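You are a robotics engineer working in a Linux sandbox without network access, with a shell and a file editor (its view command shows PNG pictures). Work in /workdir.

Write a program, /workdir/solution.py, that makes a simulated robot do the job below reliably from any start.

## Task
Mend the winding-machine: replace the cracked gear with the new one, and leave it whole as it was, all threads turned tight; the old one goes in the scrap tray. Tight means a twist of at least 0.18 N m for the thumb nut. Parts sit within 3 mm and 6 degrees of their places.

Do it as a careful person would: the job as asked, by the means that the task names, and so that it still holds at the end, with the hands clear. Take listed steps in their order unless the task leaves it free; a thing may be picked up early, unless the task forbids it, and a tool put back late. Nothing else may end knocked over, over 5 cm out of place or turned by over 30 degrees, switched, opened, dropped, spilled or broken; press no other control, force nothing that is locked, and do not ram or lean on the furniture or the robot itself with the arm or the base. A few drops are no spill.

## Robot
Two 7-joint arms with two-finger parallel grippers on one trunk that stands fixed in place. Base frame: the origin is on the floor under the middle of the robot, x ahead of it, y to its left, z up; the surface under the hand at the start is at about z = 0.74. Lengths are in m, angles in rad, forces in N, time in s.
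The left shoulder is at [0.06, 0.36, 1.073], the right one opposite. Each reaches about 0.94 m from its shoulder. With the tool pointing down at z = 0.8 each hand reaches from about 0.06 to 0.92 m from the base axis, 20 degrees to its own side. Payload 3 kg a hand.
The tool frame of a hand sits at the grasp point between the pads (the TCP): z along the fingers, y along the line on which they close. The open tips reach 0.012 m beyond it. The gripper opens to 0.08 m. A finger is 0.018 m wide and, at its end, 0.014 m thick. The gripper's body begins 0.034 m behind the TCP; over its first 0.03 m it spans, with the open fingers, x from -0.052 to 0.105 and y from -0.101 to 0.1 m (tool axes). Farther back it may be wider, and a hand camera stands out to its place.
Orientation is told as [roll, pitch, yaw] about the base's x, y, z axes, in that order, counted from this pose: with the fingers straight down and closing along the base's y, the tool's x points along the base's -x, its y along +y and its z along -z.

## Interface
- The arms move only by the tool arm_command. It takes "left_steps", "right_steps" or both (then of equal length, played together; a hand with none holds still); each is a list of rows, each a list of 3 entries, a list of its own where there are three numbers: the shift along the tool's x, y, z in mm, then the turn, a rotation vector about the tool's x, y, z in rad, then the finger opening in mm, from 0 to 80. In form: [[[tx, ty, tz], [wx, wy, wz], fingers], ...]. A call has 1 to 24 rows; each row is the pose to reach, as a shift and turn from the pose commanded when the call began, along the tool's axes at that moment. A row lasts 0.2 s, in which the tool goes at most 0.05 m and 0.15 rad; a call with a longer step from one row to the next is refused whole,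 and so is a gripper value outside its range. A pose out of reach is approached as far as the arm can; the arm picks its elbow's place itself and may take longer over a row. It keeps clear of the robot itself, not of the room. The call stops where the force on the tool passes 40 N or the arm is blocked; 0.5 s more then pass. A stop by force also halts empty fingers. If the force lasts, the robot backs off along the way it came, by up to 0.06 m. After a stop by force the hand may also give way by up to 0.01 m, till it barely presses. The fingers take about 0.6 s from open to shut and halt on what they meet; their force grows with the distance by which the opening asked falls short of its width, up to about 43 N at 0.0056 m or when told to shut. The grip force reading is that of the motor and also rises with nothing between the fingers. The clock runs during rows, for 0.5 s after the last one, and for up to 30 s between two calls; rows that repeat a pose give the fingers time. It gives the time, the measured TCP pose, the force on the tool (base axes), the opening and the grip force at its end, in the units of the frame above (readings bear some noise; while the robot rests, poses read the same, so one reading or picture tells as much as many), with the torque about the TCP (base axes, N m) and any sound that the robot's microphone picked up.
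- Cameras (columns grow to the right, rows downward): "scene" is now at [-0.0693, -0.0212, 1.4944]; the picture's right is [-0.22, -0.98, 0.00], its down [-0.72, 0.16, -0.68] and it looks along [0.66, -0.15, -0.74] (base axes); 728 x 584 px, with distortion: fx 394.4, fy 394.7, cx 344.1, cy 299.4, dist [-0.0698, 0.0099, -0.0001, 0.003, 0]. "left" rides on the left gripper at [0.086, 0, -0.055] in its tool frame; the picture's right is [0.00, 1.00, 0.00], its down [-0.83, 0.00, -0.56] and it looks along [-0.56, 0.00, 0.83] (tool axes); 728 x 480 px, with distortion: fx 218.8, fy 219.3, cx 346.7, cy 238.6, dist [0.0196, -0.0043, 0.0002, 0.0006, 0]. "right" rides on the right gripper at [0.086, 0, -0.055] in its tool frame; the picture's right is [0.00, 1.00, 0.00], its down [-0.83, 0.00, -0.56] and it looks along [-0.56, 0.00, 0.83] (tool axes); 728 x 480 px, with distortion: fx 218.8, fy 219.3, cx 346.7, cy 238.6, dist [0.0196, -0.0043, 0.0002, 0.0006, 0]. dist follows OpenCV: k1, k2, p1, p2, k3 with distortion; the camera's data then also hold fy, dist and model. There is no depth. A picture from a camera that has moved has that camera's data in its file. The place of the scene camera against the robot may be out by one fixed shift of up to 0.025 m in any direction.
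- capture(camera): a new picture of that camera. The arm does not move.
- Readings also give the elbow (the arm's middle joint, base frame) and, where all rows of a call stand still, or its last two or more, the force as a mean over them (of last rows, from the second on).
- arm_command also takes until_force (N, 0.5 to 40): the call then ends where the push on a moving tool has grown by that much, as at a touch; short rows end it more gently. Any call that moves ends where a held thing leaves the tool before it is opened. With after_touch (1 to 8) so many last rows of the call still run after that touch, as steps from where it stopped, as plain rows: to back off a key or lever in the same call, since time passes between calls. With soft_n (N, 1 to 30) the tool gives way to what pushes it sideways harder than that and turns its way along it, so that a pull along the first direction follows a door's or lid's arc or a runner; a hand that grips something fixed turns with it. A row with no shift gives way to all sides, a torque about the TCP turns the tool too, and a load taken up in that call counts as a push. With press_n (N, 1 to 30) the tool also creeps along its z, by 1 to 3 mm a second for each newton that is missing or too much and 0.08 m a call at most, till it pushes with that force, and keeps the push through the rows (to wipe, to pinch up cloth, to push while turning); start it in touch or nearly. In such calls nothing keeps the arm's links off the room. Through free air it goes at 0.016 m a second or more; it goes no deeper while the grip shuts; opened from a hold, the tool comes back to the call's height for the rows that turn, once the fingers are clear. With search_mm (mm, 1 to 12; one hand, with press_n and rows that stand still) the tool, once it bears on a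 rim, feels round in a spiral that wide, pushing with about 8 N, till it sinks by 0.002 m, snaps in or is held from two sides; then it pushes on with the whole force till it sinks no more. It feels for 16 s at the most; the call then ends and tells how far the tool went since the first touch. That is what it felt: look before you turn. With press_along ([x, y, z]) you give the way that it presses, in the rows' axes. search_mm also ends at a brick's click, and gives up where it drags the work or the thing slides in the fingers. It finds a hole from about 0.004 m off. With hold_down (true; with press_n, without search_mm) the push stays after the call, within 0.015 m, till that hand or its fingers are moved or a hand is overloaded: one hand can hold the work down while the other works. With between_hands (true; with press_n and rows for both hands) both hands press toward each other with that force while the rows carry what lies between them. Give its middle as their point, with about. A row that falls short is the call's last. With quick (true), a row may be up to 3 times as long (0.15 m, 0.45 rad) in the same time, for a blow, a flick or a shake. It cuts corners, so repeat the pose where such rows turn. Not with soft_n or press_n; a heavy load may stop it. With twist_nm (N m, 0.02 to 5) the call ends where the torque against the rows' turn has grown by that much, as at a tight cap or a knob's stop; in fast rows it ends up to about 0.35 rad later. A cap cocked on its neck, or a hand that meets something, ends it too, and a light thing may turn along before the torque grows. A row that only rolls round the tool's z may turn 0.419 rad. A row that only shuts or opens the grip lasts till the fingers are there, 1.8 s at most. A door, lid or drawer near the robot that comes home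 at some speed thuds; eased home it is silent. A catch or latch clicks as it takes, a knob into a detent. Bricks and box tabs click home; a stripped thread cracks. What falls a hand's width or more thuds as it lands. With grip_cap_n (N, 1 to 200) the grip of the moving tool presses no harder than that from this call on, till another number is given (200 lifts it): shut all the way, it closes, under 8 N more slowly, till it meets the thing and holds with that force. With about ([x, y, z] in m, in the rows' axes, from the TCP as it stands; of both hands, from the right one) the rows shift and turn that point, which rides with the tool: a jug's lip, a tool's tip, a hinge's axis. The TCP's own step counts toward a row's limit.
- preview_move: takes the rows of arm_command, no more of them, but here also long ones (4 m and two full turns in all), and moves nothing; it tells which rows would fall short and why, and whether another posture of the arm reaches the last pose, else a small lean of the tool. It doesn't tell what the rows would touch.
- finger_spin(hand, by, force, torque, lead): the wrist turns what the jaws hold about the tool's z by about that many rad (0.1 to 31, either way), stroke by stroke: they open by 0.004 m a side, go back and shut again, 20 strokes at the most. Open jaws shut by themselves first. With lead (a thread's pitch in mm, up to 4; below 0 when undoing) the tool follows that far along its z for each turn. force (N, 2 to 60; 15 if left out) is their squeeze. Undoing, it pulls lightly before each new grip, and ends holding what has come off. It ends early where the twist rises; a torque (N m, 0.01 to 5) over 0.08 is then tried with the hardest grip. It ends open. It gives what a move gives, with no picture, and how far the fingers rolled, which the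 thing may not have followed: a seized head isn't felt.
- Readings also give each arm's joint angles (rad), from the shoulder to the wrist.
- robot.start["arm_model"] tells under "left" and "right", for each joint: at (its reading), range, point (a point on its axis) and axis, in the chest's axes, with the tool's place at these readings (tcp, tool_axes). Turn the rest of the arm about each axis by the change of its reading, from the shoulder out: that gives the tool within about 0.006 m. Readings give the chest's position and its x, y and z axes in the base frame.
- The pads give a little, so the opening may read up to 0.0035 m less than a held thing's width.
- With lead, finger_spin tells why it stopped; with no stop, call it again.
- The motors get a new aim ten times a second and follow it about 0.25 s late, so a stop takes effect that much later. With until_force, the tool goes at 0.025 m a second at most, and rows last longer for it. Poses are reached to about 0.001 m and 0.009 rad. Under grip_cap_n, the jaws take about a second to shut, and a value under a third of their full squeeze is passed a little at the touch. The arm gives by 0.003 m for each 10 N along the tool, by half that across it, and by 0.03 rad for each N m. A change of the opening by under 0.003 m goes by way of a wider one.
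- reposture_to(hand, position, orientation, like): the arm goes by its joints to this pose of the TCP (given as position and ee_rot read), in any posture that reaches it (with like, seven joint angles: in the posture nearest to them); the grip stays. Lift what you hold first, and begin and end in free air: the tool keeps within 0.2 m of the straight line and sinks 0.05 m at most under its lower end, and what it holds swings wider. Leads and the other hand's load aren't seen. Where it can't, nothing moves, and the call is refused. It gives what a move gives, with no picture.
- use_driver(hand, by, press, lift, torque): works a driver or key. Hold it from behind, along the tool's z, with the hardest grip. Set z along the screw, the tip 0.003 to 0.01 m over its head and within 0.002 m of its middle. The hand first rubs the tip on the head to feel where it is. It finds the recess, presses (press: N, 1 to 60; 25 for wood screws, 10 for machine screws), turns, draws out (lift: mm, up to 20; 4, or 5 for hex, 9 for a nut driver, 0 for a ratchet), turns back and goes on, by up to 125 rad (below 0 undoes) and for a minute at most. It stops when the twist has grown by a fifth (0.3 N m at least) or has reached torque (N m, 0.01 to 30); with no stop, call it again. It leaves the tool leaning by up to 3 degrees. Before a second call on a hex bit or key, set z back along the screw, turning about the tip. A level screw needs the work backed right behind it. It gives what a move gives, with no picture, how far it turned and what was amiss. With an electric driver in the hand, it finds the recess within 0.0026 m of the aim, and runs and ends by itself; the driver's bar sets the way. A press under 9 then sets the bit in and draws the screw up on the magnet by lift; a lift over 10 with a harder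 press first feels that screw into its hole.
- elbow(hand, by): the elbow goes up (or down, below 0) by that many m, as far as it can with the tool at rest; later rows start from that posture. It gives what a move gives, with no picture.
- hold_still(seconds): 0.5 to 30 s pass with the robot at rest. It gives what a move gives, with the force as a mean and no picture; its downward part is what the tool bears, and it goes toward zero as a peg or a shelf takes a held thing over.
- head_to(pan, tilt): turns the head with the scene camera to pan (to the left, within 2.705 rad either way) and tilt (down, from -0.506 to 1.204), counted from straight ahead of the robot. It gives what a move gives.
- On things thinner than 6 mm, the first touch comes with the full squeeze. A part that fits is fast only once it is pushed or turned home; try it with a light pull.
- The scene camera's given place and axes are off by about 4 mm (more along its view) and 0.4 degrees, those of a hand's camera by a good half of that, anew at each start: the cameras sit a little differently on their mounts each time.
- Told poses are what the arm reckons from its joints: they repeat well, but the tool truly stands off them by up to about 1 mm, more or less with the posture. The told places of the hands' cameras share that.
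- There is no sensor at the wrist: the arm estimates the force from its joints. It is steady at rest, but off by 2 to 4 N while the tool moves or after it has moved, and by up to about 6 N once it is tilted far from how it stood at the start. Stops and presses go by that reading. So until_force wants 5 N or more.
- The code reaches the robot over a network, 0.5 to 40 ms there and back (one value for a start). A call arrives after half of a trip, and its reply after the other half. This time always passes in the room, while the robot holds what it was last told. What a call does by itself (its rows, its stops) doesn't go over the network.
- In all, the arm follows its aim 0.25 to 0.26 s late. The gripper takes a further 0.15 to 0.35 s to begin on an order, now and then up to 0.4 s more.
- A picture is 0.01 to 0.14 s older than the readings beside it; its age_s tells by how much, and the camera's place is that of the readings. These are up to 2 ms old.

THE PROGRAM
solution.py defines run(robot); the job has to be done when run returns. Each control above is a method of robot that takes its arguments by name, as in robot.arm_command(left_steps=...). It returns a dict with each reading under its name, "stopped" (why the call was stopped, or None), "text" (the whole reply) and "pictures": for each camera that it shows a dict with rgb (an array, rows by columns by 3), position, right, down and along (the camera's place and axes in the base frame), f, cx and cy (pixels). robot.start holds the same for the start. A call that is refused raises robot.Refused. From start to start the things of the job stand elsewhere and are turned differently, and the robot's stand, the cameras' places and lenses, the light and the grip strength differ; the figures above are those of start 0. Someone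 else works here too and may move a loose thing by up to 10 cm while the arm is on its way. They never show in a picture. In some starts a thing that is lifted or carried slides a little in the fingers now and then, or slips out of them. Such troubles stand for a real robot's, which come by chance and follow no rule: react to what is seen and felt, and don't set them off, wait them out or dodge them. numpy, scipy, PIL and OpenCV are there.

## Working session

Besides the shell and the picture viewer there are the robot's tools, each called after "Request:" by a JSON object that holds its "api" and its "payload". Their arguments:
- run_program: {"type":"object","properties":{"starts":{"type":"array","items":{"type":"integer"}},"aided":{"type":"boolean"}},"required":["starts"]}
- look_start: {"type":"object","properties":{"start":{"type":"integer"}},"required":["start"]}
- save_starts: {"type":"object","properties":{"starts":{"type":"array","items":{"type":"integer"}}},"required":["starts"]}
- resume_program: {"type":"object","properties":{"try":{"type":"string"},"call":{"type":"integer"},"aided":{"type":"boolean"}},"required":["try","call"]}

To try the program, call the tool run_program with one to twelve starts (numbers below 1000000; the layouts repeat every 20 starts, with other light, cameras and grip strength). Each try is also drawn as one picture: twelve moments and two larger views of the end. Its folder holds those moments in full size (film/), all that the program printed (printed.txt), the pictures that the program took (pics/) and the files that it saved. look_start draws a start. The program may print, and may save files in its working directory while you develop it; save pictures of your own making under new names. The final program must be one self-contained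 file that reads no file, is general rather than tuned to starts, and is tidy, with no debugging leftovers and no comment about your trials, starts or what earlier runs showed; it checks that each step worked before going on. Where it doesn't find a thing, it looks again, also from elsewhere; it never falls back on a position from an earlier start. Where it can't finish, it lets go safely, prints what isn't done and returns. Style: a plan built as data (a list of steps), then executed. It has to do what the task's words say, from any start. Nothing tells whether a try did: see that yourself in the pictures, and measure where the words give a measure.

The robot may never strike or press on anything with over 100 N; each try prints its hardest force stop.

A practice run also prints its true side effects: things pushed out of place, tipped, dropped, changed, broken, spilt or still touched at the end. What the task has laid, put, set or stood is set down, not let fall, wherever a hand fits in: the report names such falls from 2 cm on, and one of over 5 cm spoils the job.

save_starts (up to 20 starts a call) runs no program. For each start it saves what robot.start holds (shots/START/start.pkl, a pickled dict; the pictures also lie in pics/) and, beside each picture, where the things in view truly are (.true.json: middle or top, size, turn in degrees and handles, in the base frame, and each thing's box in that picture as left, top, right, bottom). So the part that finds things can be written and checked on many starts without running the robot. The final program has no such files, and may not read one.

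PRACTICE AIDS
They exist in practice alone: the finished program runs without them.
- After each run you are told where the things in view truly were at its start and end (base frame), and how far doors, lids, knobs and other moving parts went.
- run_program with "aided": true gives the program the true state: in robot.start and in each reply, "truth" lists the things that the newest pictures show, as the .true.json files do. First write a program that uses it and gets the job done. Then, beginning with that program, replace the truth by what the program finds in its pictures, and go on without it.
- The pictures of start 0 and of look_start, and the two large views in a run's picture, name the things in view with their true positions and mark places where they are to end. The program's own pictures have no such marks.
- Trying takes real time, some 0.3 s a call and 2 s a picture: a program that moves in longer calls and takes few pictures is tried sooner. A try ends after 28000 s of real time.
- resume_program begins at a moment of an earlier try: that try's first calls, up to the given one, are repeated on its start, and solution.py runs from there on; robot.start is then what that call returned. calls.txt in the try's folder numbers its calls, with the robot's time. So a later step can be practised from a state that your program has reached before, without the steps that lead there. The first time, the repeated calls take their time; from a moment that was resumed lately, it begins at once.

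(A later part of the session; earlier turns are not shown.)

Request:
{"api": "run_program", "payload": {"starts": [200,201,202,203,204,205,206,207,208,209], "aided": false}}

```text
start 200: the program ran to its end; ended at 753 s after 539 calls; force stops 0; side effects: none; picture: runs/021_start200/film.png
truly, at the start (base frame, m): pinion middle [0.585, -0.193, 0.786], turned -75.0 degrees; gear middle [0.586, -0.483, 0.768], turned 34.0 degrees; gear bridge middle [0.585, -0.15, 0.787], turned -90.0 degrees; crank middle [0.571, -0.112, 0.813], turned 150.0 degrees; winding cone middle [0.585, -0.193, 0.834], turned -75.0 degrees; axle cap middle [0.585, -0.12, 0.811], turned -90.0 degrees; thumb nut middle [0.585, -0.05, 0.799], turned -90.0 degrees; thumb nut middle [0.585, -0.25, 0.799], turned -90.0 degrees; cracked gear middle [0.588, -0.12, 0.786], turned -90.0 degrees; scrap tray top [0.61, 0.185, 0.755], turned -90.0 degrees; scrap tray middle [0.61, 0.185, 0.761], turned -90.0 degrees; winder base middle [0.585, -0.15, 0.782], turned -90.0 degrees; project board middle [0.545, -0.15, 0.745], turned -90.0 degrees; winder leaflet middle [0.842, -0.149, 0.873], turned -87.0 degrees
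truly, at the end (base frame, m): pinion middle [0.585, -0.193, 0.786], turned -75.0 degrees; gear middle [0.584, -0.12, 0.786], turned 30.0 degrees; gear bridge middle [0.585, -0.15, 0.787], turned -90.0 degrees; crank middle [0.571, -0.112, 0.813], turned 149.0 degrees; winding cone middle [0.584, -0.193, 0.834], turned -75.0 degrees; axle cap middle [0.585, -0.12, 0.811], turned -90.0 degrees; thumb nut middle [0.585, -0.05, 0.799], turned -162.0 degrees; thumb nut middle [0.585, -0.25, 0.799], turned -144.0 degrees; cracked gear middle [0.614, 0.186, 0.772], turned -90.0 degrees; scrap tray top [0.61, 0.185, 0.755], turned -90.0 degrees
The winder is mended.

start 201: the program ran to its end; ended at 741 s after 537 calls; force stops 0; side effects: none; picture: runs/021_start201/film.png
truly, at the start (base frame, m): pinion middle [0.535, -0.143, 0.786], turned -75.0 degrees; gear middle [0.481, -0.346, 0.768], turned -9.0 degrees; gear bridge middle [0.535, -0.1, 0.787], turned -90.0 degrees; crank middle [0.521, -0.062, 0.813], turned 150.0 degrees; winding cone middle [0.535, -0.143, 0.834], turned -75.0 degrees; axle cap middle [0.535, -0.07, 0.811], turned -90.0 degrees; thumb nut middle [0.535, 0.0, 0.799], turned -90.0 degrees; thumb nut middle [0.535, -0.2, 0.799], turned -90.0 degrees; cracked gear middle [0.538, -0.07, 0.786], turned -90.0 degrees; scrap tray top [0.56, 0.235, 0.755], turned -90.0 degrees; scrap tray middle [0.56, 0.235, 0.761], turned -90.0 degrees; winder base middle [0.535, -0.1, 0.782], turned -90.0 degrees; project board middle [0.495, -0.1, 0.745], turned -90.0 degrees; winder leaflet middle [0.795, -0.115, 0.873], turned -94.0 degrees
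truly, at the end (base frame, m): pinion middle [0.534, -0.143, 0.786], turned -75.0 degrees; gear middle [0.534, -0.07, 0.786], turned -91.0 degrees; gear bridge middle [0.534, -0.101, 0.787], turned -91.0 degrees; crank middle [0.52, -0.062, 0.813], turned 149.0 degrees; winding cone middle [0.533, -0.143, 0.834], turned -76.0 degrees; axle cap middle [0.534, -0.07, 0.811], turned -90.0 degrees; thumb nut middle [0.535, 0.0, 0.799], turned -176.0 degrees; thumb nut middle [0.533, -0.2, 0.799], turned -149.0 degrees; cracked gear middle [0.565, 0.235, 0.772], turned -90.0 degrees; scrap tray top [0.56, 0.235, 0.755], turned -90.0 degrees; yellow t-shirt middle [0.673, -0.671, 0.772], its own corners (two of the hem, then the upper outer ends) [[0.594, -0.676, 0.741], [0.666, -0.667, 0.741], [0.722, -0.769, 0.741], [0.618, -0.594, 0.741]], the middle of its top edge [0.757, -0.693, 0.745], 20% lying open
The winder is mended.

start 202: the program ran to its end; ended at 804 s after 585 calls; force stops 0; side effects: none; picture: runs/021_start202/film.png
truly, at the start (base frame, m): pinion middle [0.585, -0.193, 0.786], turned -75.0 degrees; gear middle [0.557, -0.431, 0.768], turned -152.0 degrees; gear bridge middle [0.585, -0.15, 0.787], turned -90.0 degrees; crank middle [0.571, -0.112, 0.813], turned 150.0 degrees; winding cone middle [0.585, -0.193, 0.834], turned -75.0 degrees; axle cap middle [0.585, -0.12, 0.811], turned -90.0 degrees; thumb nut middle [0.585, -0.05, 0.799], turned -90.0 degrees; thumb nut middle [0.585, -0.25, 0.799], turned -90.0 degrees; cracked gear middle [0.588, -0.12, 0.786], turned -90.0 degrees; scrap tray top [0.61, 0.185, 0.755], turned -90.0 degrees; scrap tray middle [0.61, 0.185, 0.761], turned -90.0 degrees; project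 board middle [0.545, -0.15, 0.745], turned -90.0 degrees; winder base middle [0.585, -0.15, 0.782], turned -90.0 degrees
truly, at the end (base frame, m): pinion middle [0.584, -0.194, 0.786], turned -77.0 degrees; gear middle [0.585, -0.121, 0.786], turned -150.0 degrees; gear bridge middle [0.585, -0.151, 0.787], turned -90.0 degrees; crank middle [0.571, -0.113, 0.813], turned 150.0 degrees; winding cone middle [0.584, -0.194, 0.834], turned -77.0 degrees; axle cap middle [0.585, -0.121, 0.811], turned -117.0 degrees; thumb nut middle [0.586, -0.051, 0.799], turned -169.0 degrees; thumb nut middle [0.584, -0.251, 0.799], turned -123.0 degrees; cracked gear middle [0.615, 0.185, 0.772], turned -90.0 degrees; scrap tray top [0.61, 0.185, 0.755], turned -90.0 degrees
take off first nut: the first nut is not in the fingers
fit cone: the cone has slid in the fingers
The winder is mended.

start 203: the program ran to its end; ended at 750 s after 542 calls; force stops 0; side effects: none; picture: runs/021_start203/film.png
truly, at the start (base frame, m): pinion middle [0.635, -0.293, 0.786], turned -75.0 degrees; gear middle [0.639, -0.571, 0.768], turned 121.0 degrees; gear bridge middle [0.635, -0.25, 0.787], turned -90.0 degrees; crank middle [0.621, -0.212, 0.813], turned 150.0 degrees; winding cone middle [0.635, -0.293, 0.834], turned -75.0 degrees; axle cap middle [0.635, -0.22, 0.811], turned -90.0 degrees; thumb nut middle [0.635, -0.15, 0.799], turned -90.0 degrees; thumb nut middle [0.635, -0.35, 0.799], turned -90.0 degrees; cracked gear middle [0.638, -0.22, 0.786], turned -90.0 degrees; scrap tray top [0.66, 0.085, 0.755], turned -90.0 degrees; scrap tray middle [0.66, 0.085, 0.761], turned -90.0 degrees; project board middle [0.595, -0.25, 0.745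], turned -90.0 degrees; winder base middle [0.635, -0.25, 0.782], turned -90.0 degrees
truly, at the end (base frame, m): pinion middle [0.634, -0.291, 0.786], turned -75.0 degrees; gear middle [0.635, -0.218, 0.786], turned 151.0 degrees; gear bridge middle [0.634, -0.248, 0.787], turned -90.0 degrees; crank middle [0.62, -0.211, 0.813], turned 151.0 degrees; winding cone middle [0.634, -0.291, 0.834], turned -75.0 degrees; axle cap middle [0.635, -0.219, 0.811], turned -90.0 degrees; thumb nut middle [0.635, -0.149, 0.799], turned -152.0 degrees; thumb nut middle [0.634, -0.349, 0.799], turned -130.0 degrees; cracked gear middle [0.663, 0.085, 0.772], turned -90.0 degrees; scrap tray top [0.66, 0.085, 0.755], turned -90.0 degrees
The winder is mended.

start 204: the program ran to its end; ended at 767 s after 550 calls; force stops 0; side effects: none; picture: runs/021_start204/film.png
truly, at the start (base frame, m): pinion middle [0.485, -0.193, 0.786], turned -75.0 degrees; gear middle [0.441, -0.372, 0.768], turned -19.0 degrees; gear bridge middle [0.485, -0.15, 0.787], turned -90.0 degrees; crank middle [0.471, -0.112, 0.813], turned 150.0 degrees; winding cone middle [0.485, -0.193, 0.834], turned -75.0 degrees; axle cap middle [0.485, -0.12, 0.811], turned -90.0 degrees; thumb nut middle [0.485, -0.05, 0.799], turned -90.0 degrees; thumb nut middle [0.485, -0.25, 0.799], turned -90.0 degrees; cracked gear middle [0.488, -0.12, 0.786], turned -90.0 degrees; scrap tray top [0.51, 0.185, 0.755], turned -90.0 degrees; winder base middle [0.485, -0.15, 0.782], turned -90.0 degrees; winder leaflet middle [0.779, -0.142, 0.873], turned -86.0 degrees; project board middle [0.445, -0.15, 0.745], turned -90.0 degrees; scrap tray middle [0.51, 0.185, 0.761], turned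 -90.0 degrees
truly, at the end (base frame, m): pinion middle [0.483, -0.192, 0.786], turned -75.0 degrees; gear middle [0.484, -0.12, 0.786], turned -31.0 degrees; gear bridge middle [0.483, -0.149, 0.787], turned -90.0 degrees; crank middle [0.47, -0.112, 0.813], turned 149.0 degrees; winding cone middle [0.483, -0.192, 0.834], turned -75.0 degrees; axle cap middle [0.484, -0.12, 0.811], turned -89.0 degrees; thumb nut middle [0.484, -0.05, 0.799], turned -173.0 degrees; thumb nut middle [0.484, -0.25, 0.799], turned -143.0 degrees; cracked gear middle [0.513, 0.185, 0.772], turned -90.0 degrees; scrap tray top [0.51, 0.185, 0.755], turned -90.0 degrees; yellow t-shirt middle [0.623, -0.721, 0.772], its own corners (two of the hem, then the upper outer ends) [[0.544, -0.725, 0.741], [0.616, -0.717, 0.741], [0.672, -0.819, 0.741], [0.568, -0.644, 0.741]], the middle of its top edge [0.707, -0.743, 0.745], 20% lying open
The winder is mended.

start 205: the program ran to its end; ended at 759 s after 541 calls; force stops 0; side effects: none; picture: runs/021_start205/film.png
truly, at the start (base frame, m): pinion middle [0.535, -0.243, 0.786], turned -75.0 degrees; gear middle [0.589, -0.434, 0.768], turned -61.0 degrees; gear bridge middle [0.535, -0.2, 0.787], turned -90.0 degrees; crank middle [0.521, -0.162, 0.813], turned 150.0 degrees; winding cone middle [0.535, -0.243, 0.834], turned -75.0 degrees; axle cap middle [0.535, -0.17, 0.811], turned -90.0 degrees; thumb nut middle [0.535, -0.1, 0.799], turned -90.0 degrees; thumb nut middle [0.535, -0.3, 0.799], turned -90.0 degrees; cracked gear middle [0.538, -0.17, 0.786], turned -90.0 degrees; scrap tray top [0.56, 0.135, 0.755], turned -90.0 degrees; scrap tray middle [0.56, 0.135, 0.761], turned -90.0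 degrees; winder base middle [0.535, -0.2, 0.782], turned -90.0 degrees; project board middle [0.495, -0.2, 0.745], turned -90.0 degrees; winder leaflet middle [0.819, -0.219, 0.873], turned -81.0 degrees
truly, at the end (base frame, m): pinion middle [0.533, -0.243, 0.786], turned -75.0 degrees; gear middle [0.533, -0.17, 0.786], turned -90.0 degrees; gear bridge middle [0.533, -0.2, 0.787], turned -90.0 degrees; crank middle [0.519, -0.162, 0.813], turned 150.0 degrees; winding cone middle [0.533, -0.243, 0.834], turned -75.0 degrees; axle cap middle [0.533, -0.171, 0.811], turned -90.0 degrees; thumb nut middle [0.533, -0.101, 0.799], turned -173.0 degrees; thumb nut middle [0.534, -0.301, 0.799], turned -121.0 degrees; cracked gear middle [0.564, 0.134, 0.772], turned -90.0 degrees; scrap tray top [0.56, 0.135, 0.755], turned -90.0 degrees
The winder is mended.

start 206: the program ran to its end; ended at 761 s after 543 calls; force stops 0; side effects: none; picture: runs/021_start206/film.png
truly, at the start (base frame, m): pinion middle [0.635, -0.093, 0.786], turned -75.0 degrees; gear middle [0.692, -0.332, 0.768], turned 139.0 degrees; gear bridge middle [0.635, -0.05, 0.787], turned -90.0 degrees; crank middle [0.621, -0.012, 0.813], turned 150.0 degrees; winding cone middle [0.635, -0.093, 0.834], turned -75.0 degrees; axle cap middle [0.635, -0.02, 0.811], turned -90.0 degrees; thumb nut middle [0.635, 0.05, 0.799], turned -90.0 degrees; thumb nut middle [0.635, -0.15, 0.799], turned -90.0 degrees; cracked gear middle [0.638, -0.02, 0.786], turned -90.0 degrees; scrap tray top [0.66, 0.285, 0.755], turned -90.0 degrees; winder base middle [0.635, -0.05, 0.782], turned -90.0 degrees; project board middle [0.595, -0.05, 0.745], turned -90.0 degrees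; scrap tray middle [0.66, 0.285, 0.761], turned -90.0 degrees; winder leaflet middle [0.886, 0.005, 0.873], turned -90.0 degrees
truly, at the end (base frame, m): pinion middle [0.634, -0.093, 0.786], turned -76.0 degrees; gear middle [0.635, -0.02, 0.786], turned 150.0 degrees; gear bridge middle [0.634, -0.05, 0.787], turned -90.0 degrees; crank middle [0.621, -0.012, 0.813], turned 150.0 degrees; winding cone middle [0.634, -0.093, 0.834], turned -78.0 degrees; axle cap middle [0.634, -0.021, 0.811], turned -91.0 degrees; thumb nut middle [0.635, 0.049, 0.799], turned -172.0 degrees; thumb nut middle [0.634, -0.151, 0.799], turned -156.0 degrees; cracked gear middle [0.664, 0.285, 0.772], turned -90.0 degrees; scrap tray top [0.66, 0.285, 0.755], turned -90.0 degrees
The winder is mended.

start 207: the program ran to its end; ended at 774 s after 566 calls; force stops 0; side effects: none; picture: runs/021_start207/film.png
truly, at the start (base frame, m): pinion middle [0.685, -0.193, 0.786], turned -75.0 degrees; gear middle [0.771, -0.483, 0.768], turned -104.0 degrees; gear bridge middle [0.685, -0.15, 0.787], turned -90.0 degrees; crank middle [0.671, -0.112, 0.813], turned 150.0 degrees; winding cone middle [0.685, -0.193, 0.834], turned -75.0 degrees; axle cap middle [0.685, -0.12, 0.811], turned -90.0 degrees; thumb nut middle [0.685, -0.05, 0.799], turned -90.0 degrees; thumb nut middle [0.685, -0.25, 0.799], turned -90.0 degrees; cracked gear middle [0.688, -0.12, 0.786], turned -90.0 degrees; scrap tray top [0.71, 0.185, 0.755], turned -90.0 degrees; scrap tray middle [0.71, 0.185, 0.761], turned -90.0 degrees; winder leaflet middle [0.939, -0.05, 0.873], turned -93.0 degrees; winder base middle [0.685, -0.15, 0.782], turned -90.0 degrees; project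 board middle [0.645, -0.15, 0.745], turned -90.0 degrees
truly, at the end (base frame, m): pinion middle [0.684, -0.194, 0.786], turned -71.0 degrees; gear middle [0.683, -0.121, 0.786], turned -90.0 degrees; gear bridge middle [0.684, -0.152, 0.787], turned -90.0 degrees; crank middle [0.669, -0.114, 0.813], turned 150.0 degrees; winding cone middle [0.685, -0.194, 0.834], turned -71.0 degrees; axle cap middle [0.683, -0.122, 0.811], turned -89.0 degrees; thumb nut middle [0.683, -0.052, 0.799], turned -167.0 degrees; thumb nut middle [0.685, -0.252, 0.799], turned -138.0 degrees; cracked gear middle [0.713, 0.189, 0.772], turned -30.0 degrees; scrap tray top [0.71, 0.185, 0.755], turned -90.0 degrees
The winder is mended.

start 208: the program ran to its end; ended at 863 s after 599 calls; force stops 0; side effects: none; picture: runs/021_start208/film.png
truly, at the start (base frame, m): pinion middle [0.635, -0.243, 0.786], turned -75.0 degrees; gear middle [0.688, -0.467, 0.768], turned -79.0 degrees; gear bridge middle [0.635, -0.2, 0.787], turned -90.0 degrees; crank middle [0.621, -0.162, 0.813], turned 150.0 degrees; winding cone middle [0.635, -0.243, 0.834], turned -75.0 degrees; axle cap middle [0.635, -0.17, 0.811], turned -90.0 degrees; thumb nut middle [0.635, -0.1, 0.799], turned -90.0 degrees; thumb nut middle [0.635, -0.3, 0.799], turned -90.0 degrees; cracked gear middle [0.638, -0.17, 0.786], turned -90.0 degrees; scrap tray top [0.66, 0.135, 0.755], turned -90.0 degrees; winder base middle [0.635, -0.2, 0.782], turned -90.0 degrees; project board middle [0.595, -0.2, 0.745], turned -90.0 degrees; scrap tray middle [0.66, 0.135, 0.761], turned -90.0 degrees
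truly, at the end (base frame, m): pinion middle [0.634, -0.243, 0.786], turned -76.0 degrees; gear middle [0.634, -0.17, 0.786], turned -90.0 degrees; gear bridge middle [0.635, -0.2, 0.787], turned -90.0 degrees; crank middle [0.62, -0.162, 0.813], turned 150.0 degrees; winding cone middle [0.634, -0.243, 0.834], turned -76.0 degrees; axle cap middle [0.635, -0.17, 0.811], turned -90.0 degrees; thumb nut middle [0.635, -0.1, 0.799], turned -159.0 degrees; thumb nut middle [0.634, -0.3, 0.799], turned -139.0 degrees; cracked gear middle [0.664, 0.135, 0.772], turned -90.0 degrees; scrap tray top [0.66, 0.135, 0.755], turned -90.0 degrees
fit bridge: the bridge leaves no room for the hand
The winder is mended.

start 209: the program ran to its end; ended at 818 s after 571 calls; force stops 0; side effects: none; picture: runs/021_start209/film.png
truly, at the start (base frame, m): pinion middle [0.585, -0.093, 0.786], turned -75.0 degrees; gear middle [0.574, -0.324, 0.768], turned -45.0 degrees; gear bridge middle [0.585, -0.05, 0.787], turned -90.0 degrees; crank middle [0.571, -0.012, 0.813], turned 150.0 degrees; winding cone middle [0.585, -0.093, 0.834], turned -75.0 degrees; axle cap middle [0.585, -0.02, 0.811], turned -90.0 degrees; thumb nut middle [0.585, 0.05, 0.799], turned -90.0 degrees; thumb nut middle [0.585, -0.15, 0.799], turned -90.0 degrees; cracked gear middle [0.588, -0.02, 0.786], turned -90.0 degrees; scrap tray top [0.61, 0.285, 0.755], turned -90.0 degrees; scrap tray middle [0.61, 0.285, 0.761], turned -90.0 degrees; winder base middle [0.585, -0.05, 0.782], turned -90.0 degrees; project board middle [0.545, -0.05, 0.745], turned -90.0 degrees; winder leaflet middle [0.88, -0.072, 0.873], turned -89.0 degrees
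truly, at the end (base frame, m): pinion middle [0.584, -0.093, 0.786], turned -76.0 degrees; gear middle [0.585, -0.019, 0.786], turned -31.0 degrees; gear bridge middle [0.585, -0.05, 0.787], turned -90.0 degrees; crank middle [0.571, -0.011, 0.813], turned 149.0 degrees; winding cone middle [0.584, -0.093, 0.834], turned -76.0 degrees; axle cap middle [0.585, -0.02, 0.811], turned -90.0 degrees; thumb nut middle [0.585, 0.05, 0.799], turned -174.0 degrees; thumb nut middle [0.584, -0.15, 0.799], turned -166.0 degrees; cracked gear middle [0.614, 0.285, 0.772], turned -90.0 degrees; scrap tray top [0.61, 0.285, 0.755], turned -90.0 degrees; yellow t-shirt middle [0.723, -0.621, 0.772], its own corners (two of the hem, then the upper outer ends) [[0.644, -0.626, 0.741], [0.716, -0.617, 0.741], [0.772, -0.719, 0.741], [0.668, -0.544, 0.741]], the middle of its top edge [0.807, -0.643, 0.745], 20% lying open
fit new gear: the new gear is not in the fingers
The winder is mended.
```

```bash
cd /workdir; cat dev/nutphase.py; ls runs/021_start208 runs/021_start208/film; head -5 runs/021_start208/calls.txt
```

```text
import glob,pickle,re,sys,numpy as np
for d in sorted(glob.glob('runs/%s_*'%sys.argv[1])):
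    L=open(d+'/log.txt').read().split('\n'); n=0; out=[]
    last=max(glob.glob(d+'/p*.pkl'))
    E=[t for t in pickle.load(open(last,'rb'))['truth'] if t['name']=='thumb nut' and 'centre' in t]
    for l in L:
        m=re.search(r'PIC (\d+)',l)
        if m:n=int(m.group(1))
        if re.search('INHAND .* nut',l):
            p=pickle.load(open(d+'/p%03d.pkl'%n,'rb'))
            T=[t for t in p['truth'] if t['name']=='thumb nut' and 'centre' in t]
            t=min(T,key=lambda t:np.linalg.norm(np.array(t['centre'])-p['at'][:3,3]))
            e=min(E,key=lambda e:np.linalg.norm(np.array(e['centre'])-p['at'][:3,3]))
            out.append('%5.0f -> %5.0f d %5.0f z %s'%(t['yaw'],e['yaw'],(e['yaw']-t['yaw']+180)%360-180,e['foot_top_z']))
    print(d,*out,sep=' | ')
print(e)
runs/021_start208:
calls.txt
film
film.png
pics
printed.txt
solution.py

runs/021_start208/film:
00_0s.png
01_39s.png
02_73s.png
03_97s.png
04_137s.png
05_195s.png
06_276s.png
07_384s.png
08_538s.png
09_632s.png
10_742s.png
11_863s.png
1 3.2 s arm_command
2 5.3 s arm_command
3 6.3 s head_to
4 6.3 s capture
5 9.6 s arm_command
```

View /workdir/runs/021_start208/film.png

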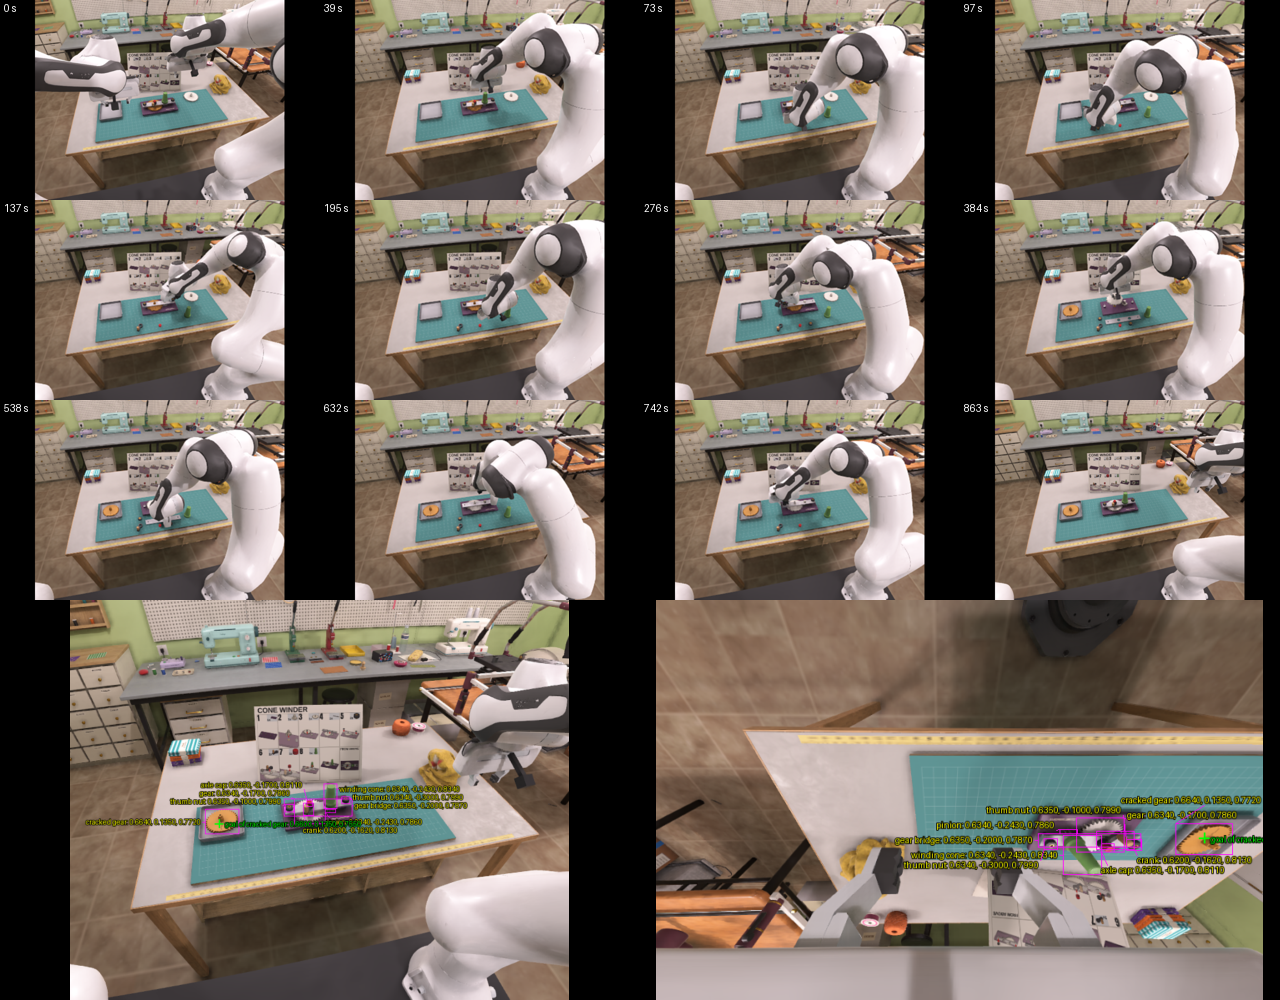

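```bash
cd /workdir && ls runs/021_start208/pics | grep png | tr '\n' ' '; grep capture runs/021_start208/calls.txt | awk '$2>360 && $2<560{printf "%s:%s ",$1,$2}'; diff <(sed -n '/def regrip/,/def wind_back/p' dev/old/src_016/f_job.py) <(sed -n '/def regrip/,/def wind_back/p' src/f_job.py) | head -30; python dev/nutphase.py 017 | cut -c1-150
```

```text
000_left.png 000_right.png 000_scene.png 005_scene.png 007_right.png 010_right.png 012_right.png 015_right.png 018_right.png 020_right.png 023_right.png 035_right.png 044_right.png 046_right.png 050_right.png 064_right.png 073_right.png 076_right.png 080_right.png 093_right.png 102_right.png 105_right.png 108_right.png 168_right.png 176_right.png 180_right.png 184_right.png 238_right.png 249_right.png 252_right.png 256_right.png 269_right.png 281_right.png 284_right.png 289_right.png 304_right.png 306_right.png 309_right.png 321_right.png 331_right.png 333_right.png 337_right.png 341_right.png 343_right.png 345_right.png 347_right.png 351_right.png 354_right.png 356_right.png 358_right.png 372_right.png 374_right.png 376_right.png 378_right.png 396_right.png 399_right.png 401_right.png 403_right.png 407_right.png 411_right.png 421_right.png 430_right.png 432_right.png 436_right.png 446_right.png 500_right.png 502_right.png 506_right.png 517_right.png 573_right.png 575_right.png 579_right.png 590_right.png 597_right.png 599_right.png 603_right.png 615_right.png 624_right.png 626_right.png 629_right.png 646_right.png 648_right.png 650_right.png 266:364.9 268:368.2 271:370.7 282:383.7 292:398.3 294:399.3 298:403.4 301:407.2 303:409.8 305:413.4 307:417.9 311:425.4 313:428.4 315:431.2 317:434.1 330:465.9 332:468.8 334:471.6 336:474.5 353:507.9 355:510.8 357:513.6 359:516.4 363:530.7 367:534.8 376:543.6 385:557.3 387:558.2 6c6
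<         hand.grip(nut)
---
>         hand.pinch(nut, nut.kind.width, hand.hold)
42,96c42
<     def inspect(self, *parts):
<         view = self.locate_winder()
<         for part in parts:
<             self.confirm(part, view, slack=6 * DEG)
< 
< 
< PLAN = [
<     (Job.survey,),
<     (Job.take_off, "cone"),
<     (Job.take_off, "cap"),
<     (Job.take_off, "crank"),
<     (Job.take_off, "first nut"),
<     (Job.take_off, "second nut"),
<     (Job.take_off, "bridge"),
<     (Job.scrap, "cracked gear"),
<     (Job.fit, "new gear", "pinion"),
<     (Job.fit, "bridge"),
<     (Job.fit, "first nut"),
<     (Job.fit, "second nut"),
<     (Job.fit, "crank", "new gear"),
<     (Job.fit, "cap"),
<     (Job.fit, "cone"),
<     (Job.inspect, "new gear", "first nut", "second nut", "crank", "cap", "cone"),
<     (Job.withdraw,),
< ]
runs/017_start126 |  -123 ->  -157 d   -34 z [0.791, 0.807] |  -108 ->  -142 d   -34 z [0.791, 0.807]
runs/017_start128
runs/017_start130 |   -17 ->   -45 d   -28 z [0.791, 0.807] |    12 ->   -37 d   -49 z [0.791, 0.807]
runs/017_start131
runs/017_start132
runs/017_start133 |  -173 ->    10 d  -177 z [0.791, 0.807] |    36 ->    10 d   -26 z [0.791, 0.807] |  -164 ->   164 d   -32 z [0.791, 0.807]
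runs/017_start134 |  -127 ->  -158 d   -31 z [0.791, 0.807] |   163 ->   134 d   -29 z [0.791, 0.807]
runs/017_start135 |   -75 ->  -106 d   -31 z [0.791, 0.807] |   -91 ->  -127 d   -36 z [0.791, 0.807]
runs/017_start136
runs/017_start137 |   -80 ->  -115 d   -35 z [0.791, 0.807] |   -90 ->  -125 d   -35 z [0.791, 0.807]
runs/017_start138 |    57 ->    26 d   -31 z [0.791, 0.807]
runs/017_start139 |   -84 ->  -113 d   -29 z [0.791, 0.807] |   -73 ->  -104 d   -31 z [0.791, 0.807]
{'name': 'thumb nut', 'centre': [0.635, -0.05, 0.799], 'size': [0.026, 0.026, 0.016], 'yaw': -104.0, 'tilt': 0, 'foot_top_z': [0.791, 0.807]}
```

```bash
cd /workdir && python -c "
import cv2,numpy as np
ims=[cv2.resize(cv2.imread('runs/021_start208/pics/%s_right.png'%n)[::-1,::-1],(485,320)) for n in (281,333,347,356,376,401)]
cv2.imwrite('v/m208.png',np.vstack([np.hstack(ims[:3]),np.hstack(ims[3:])]))"
```

```text
(no output)
```

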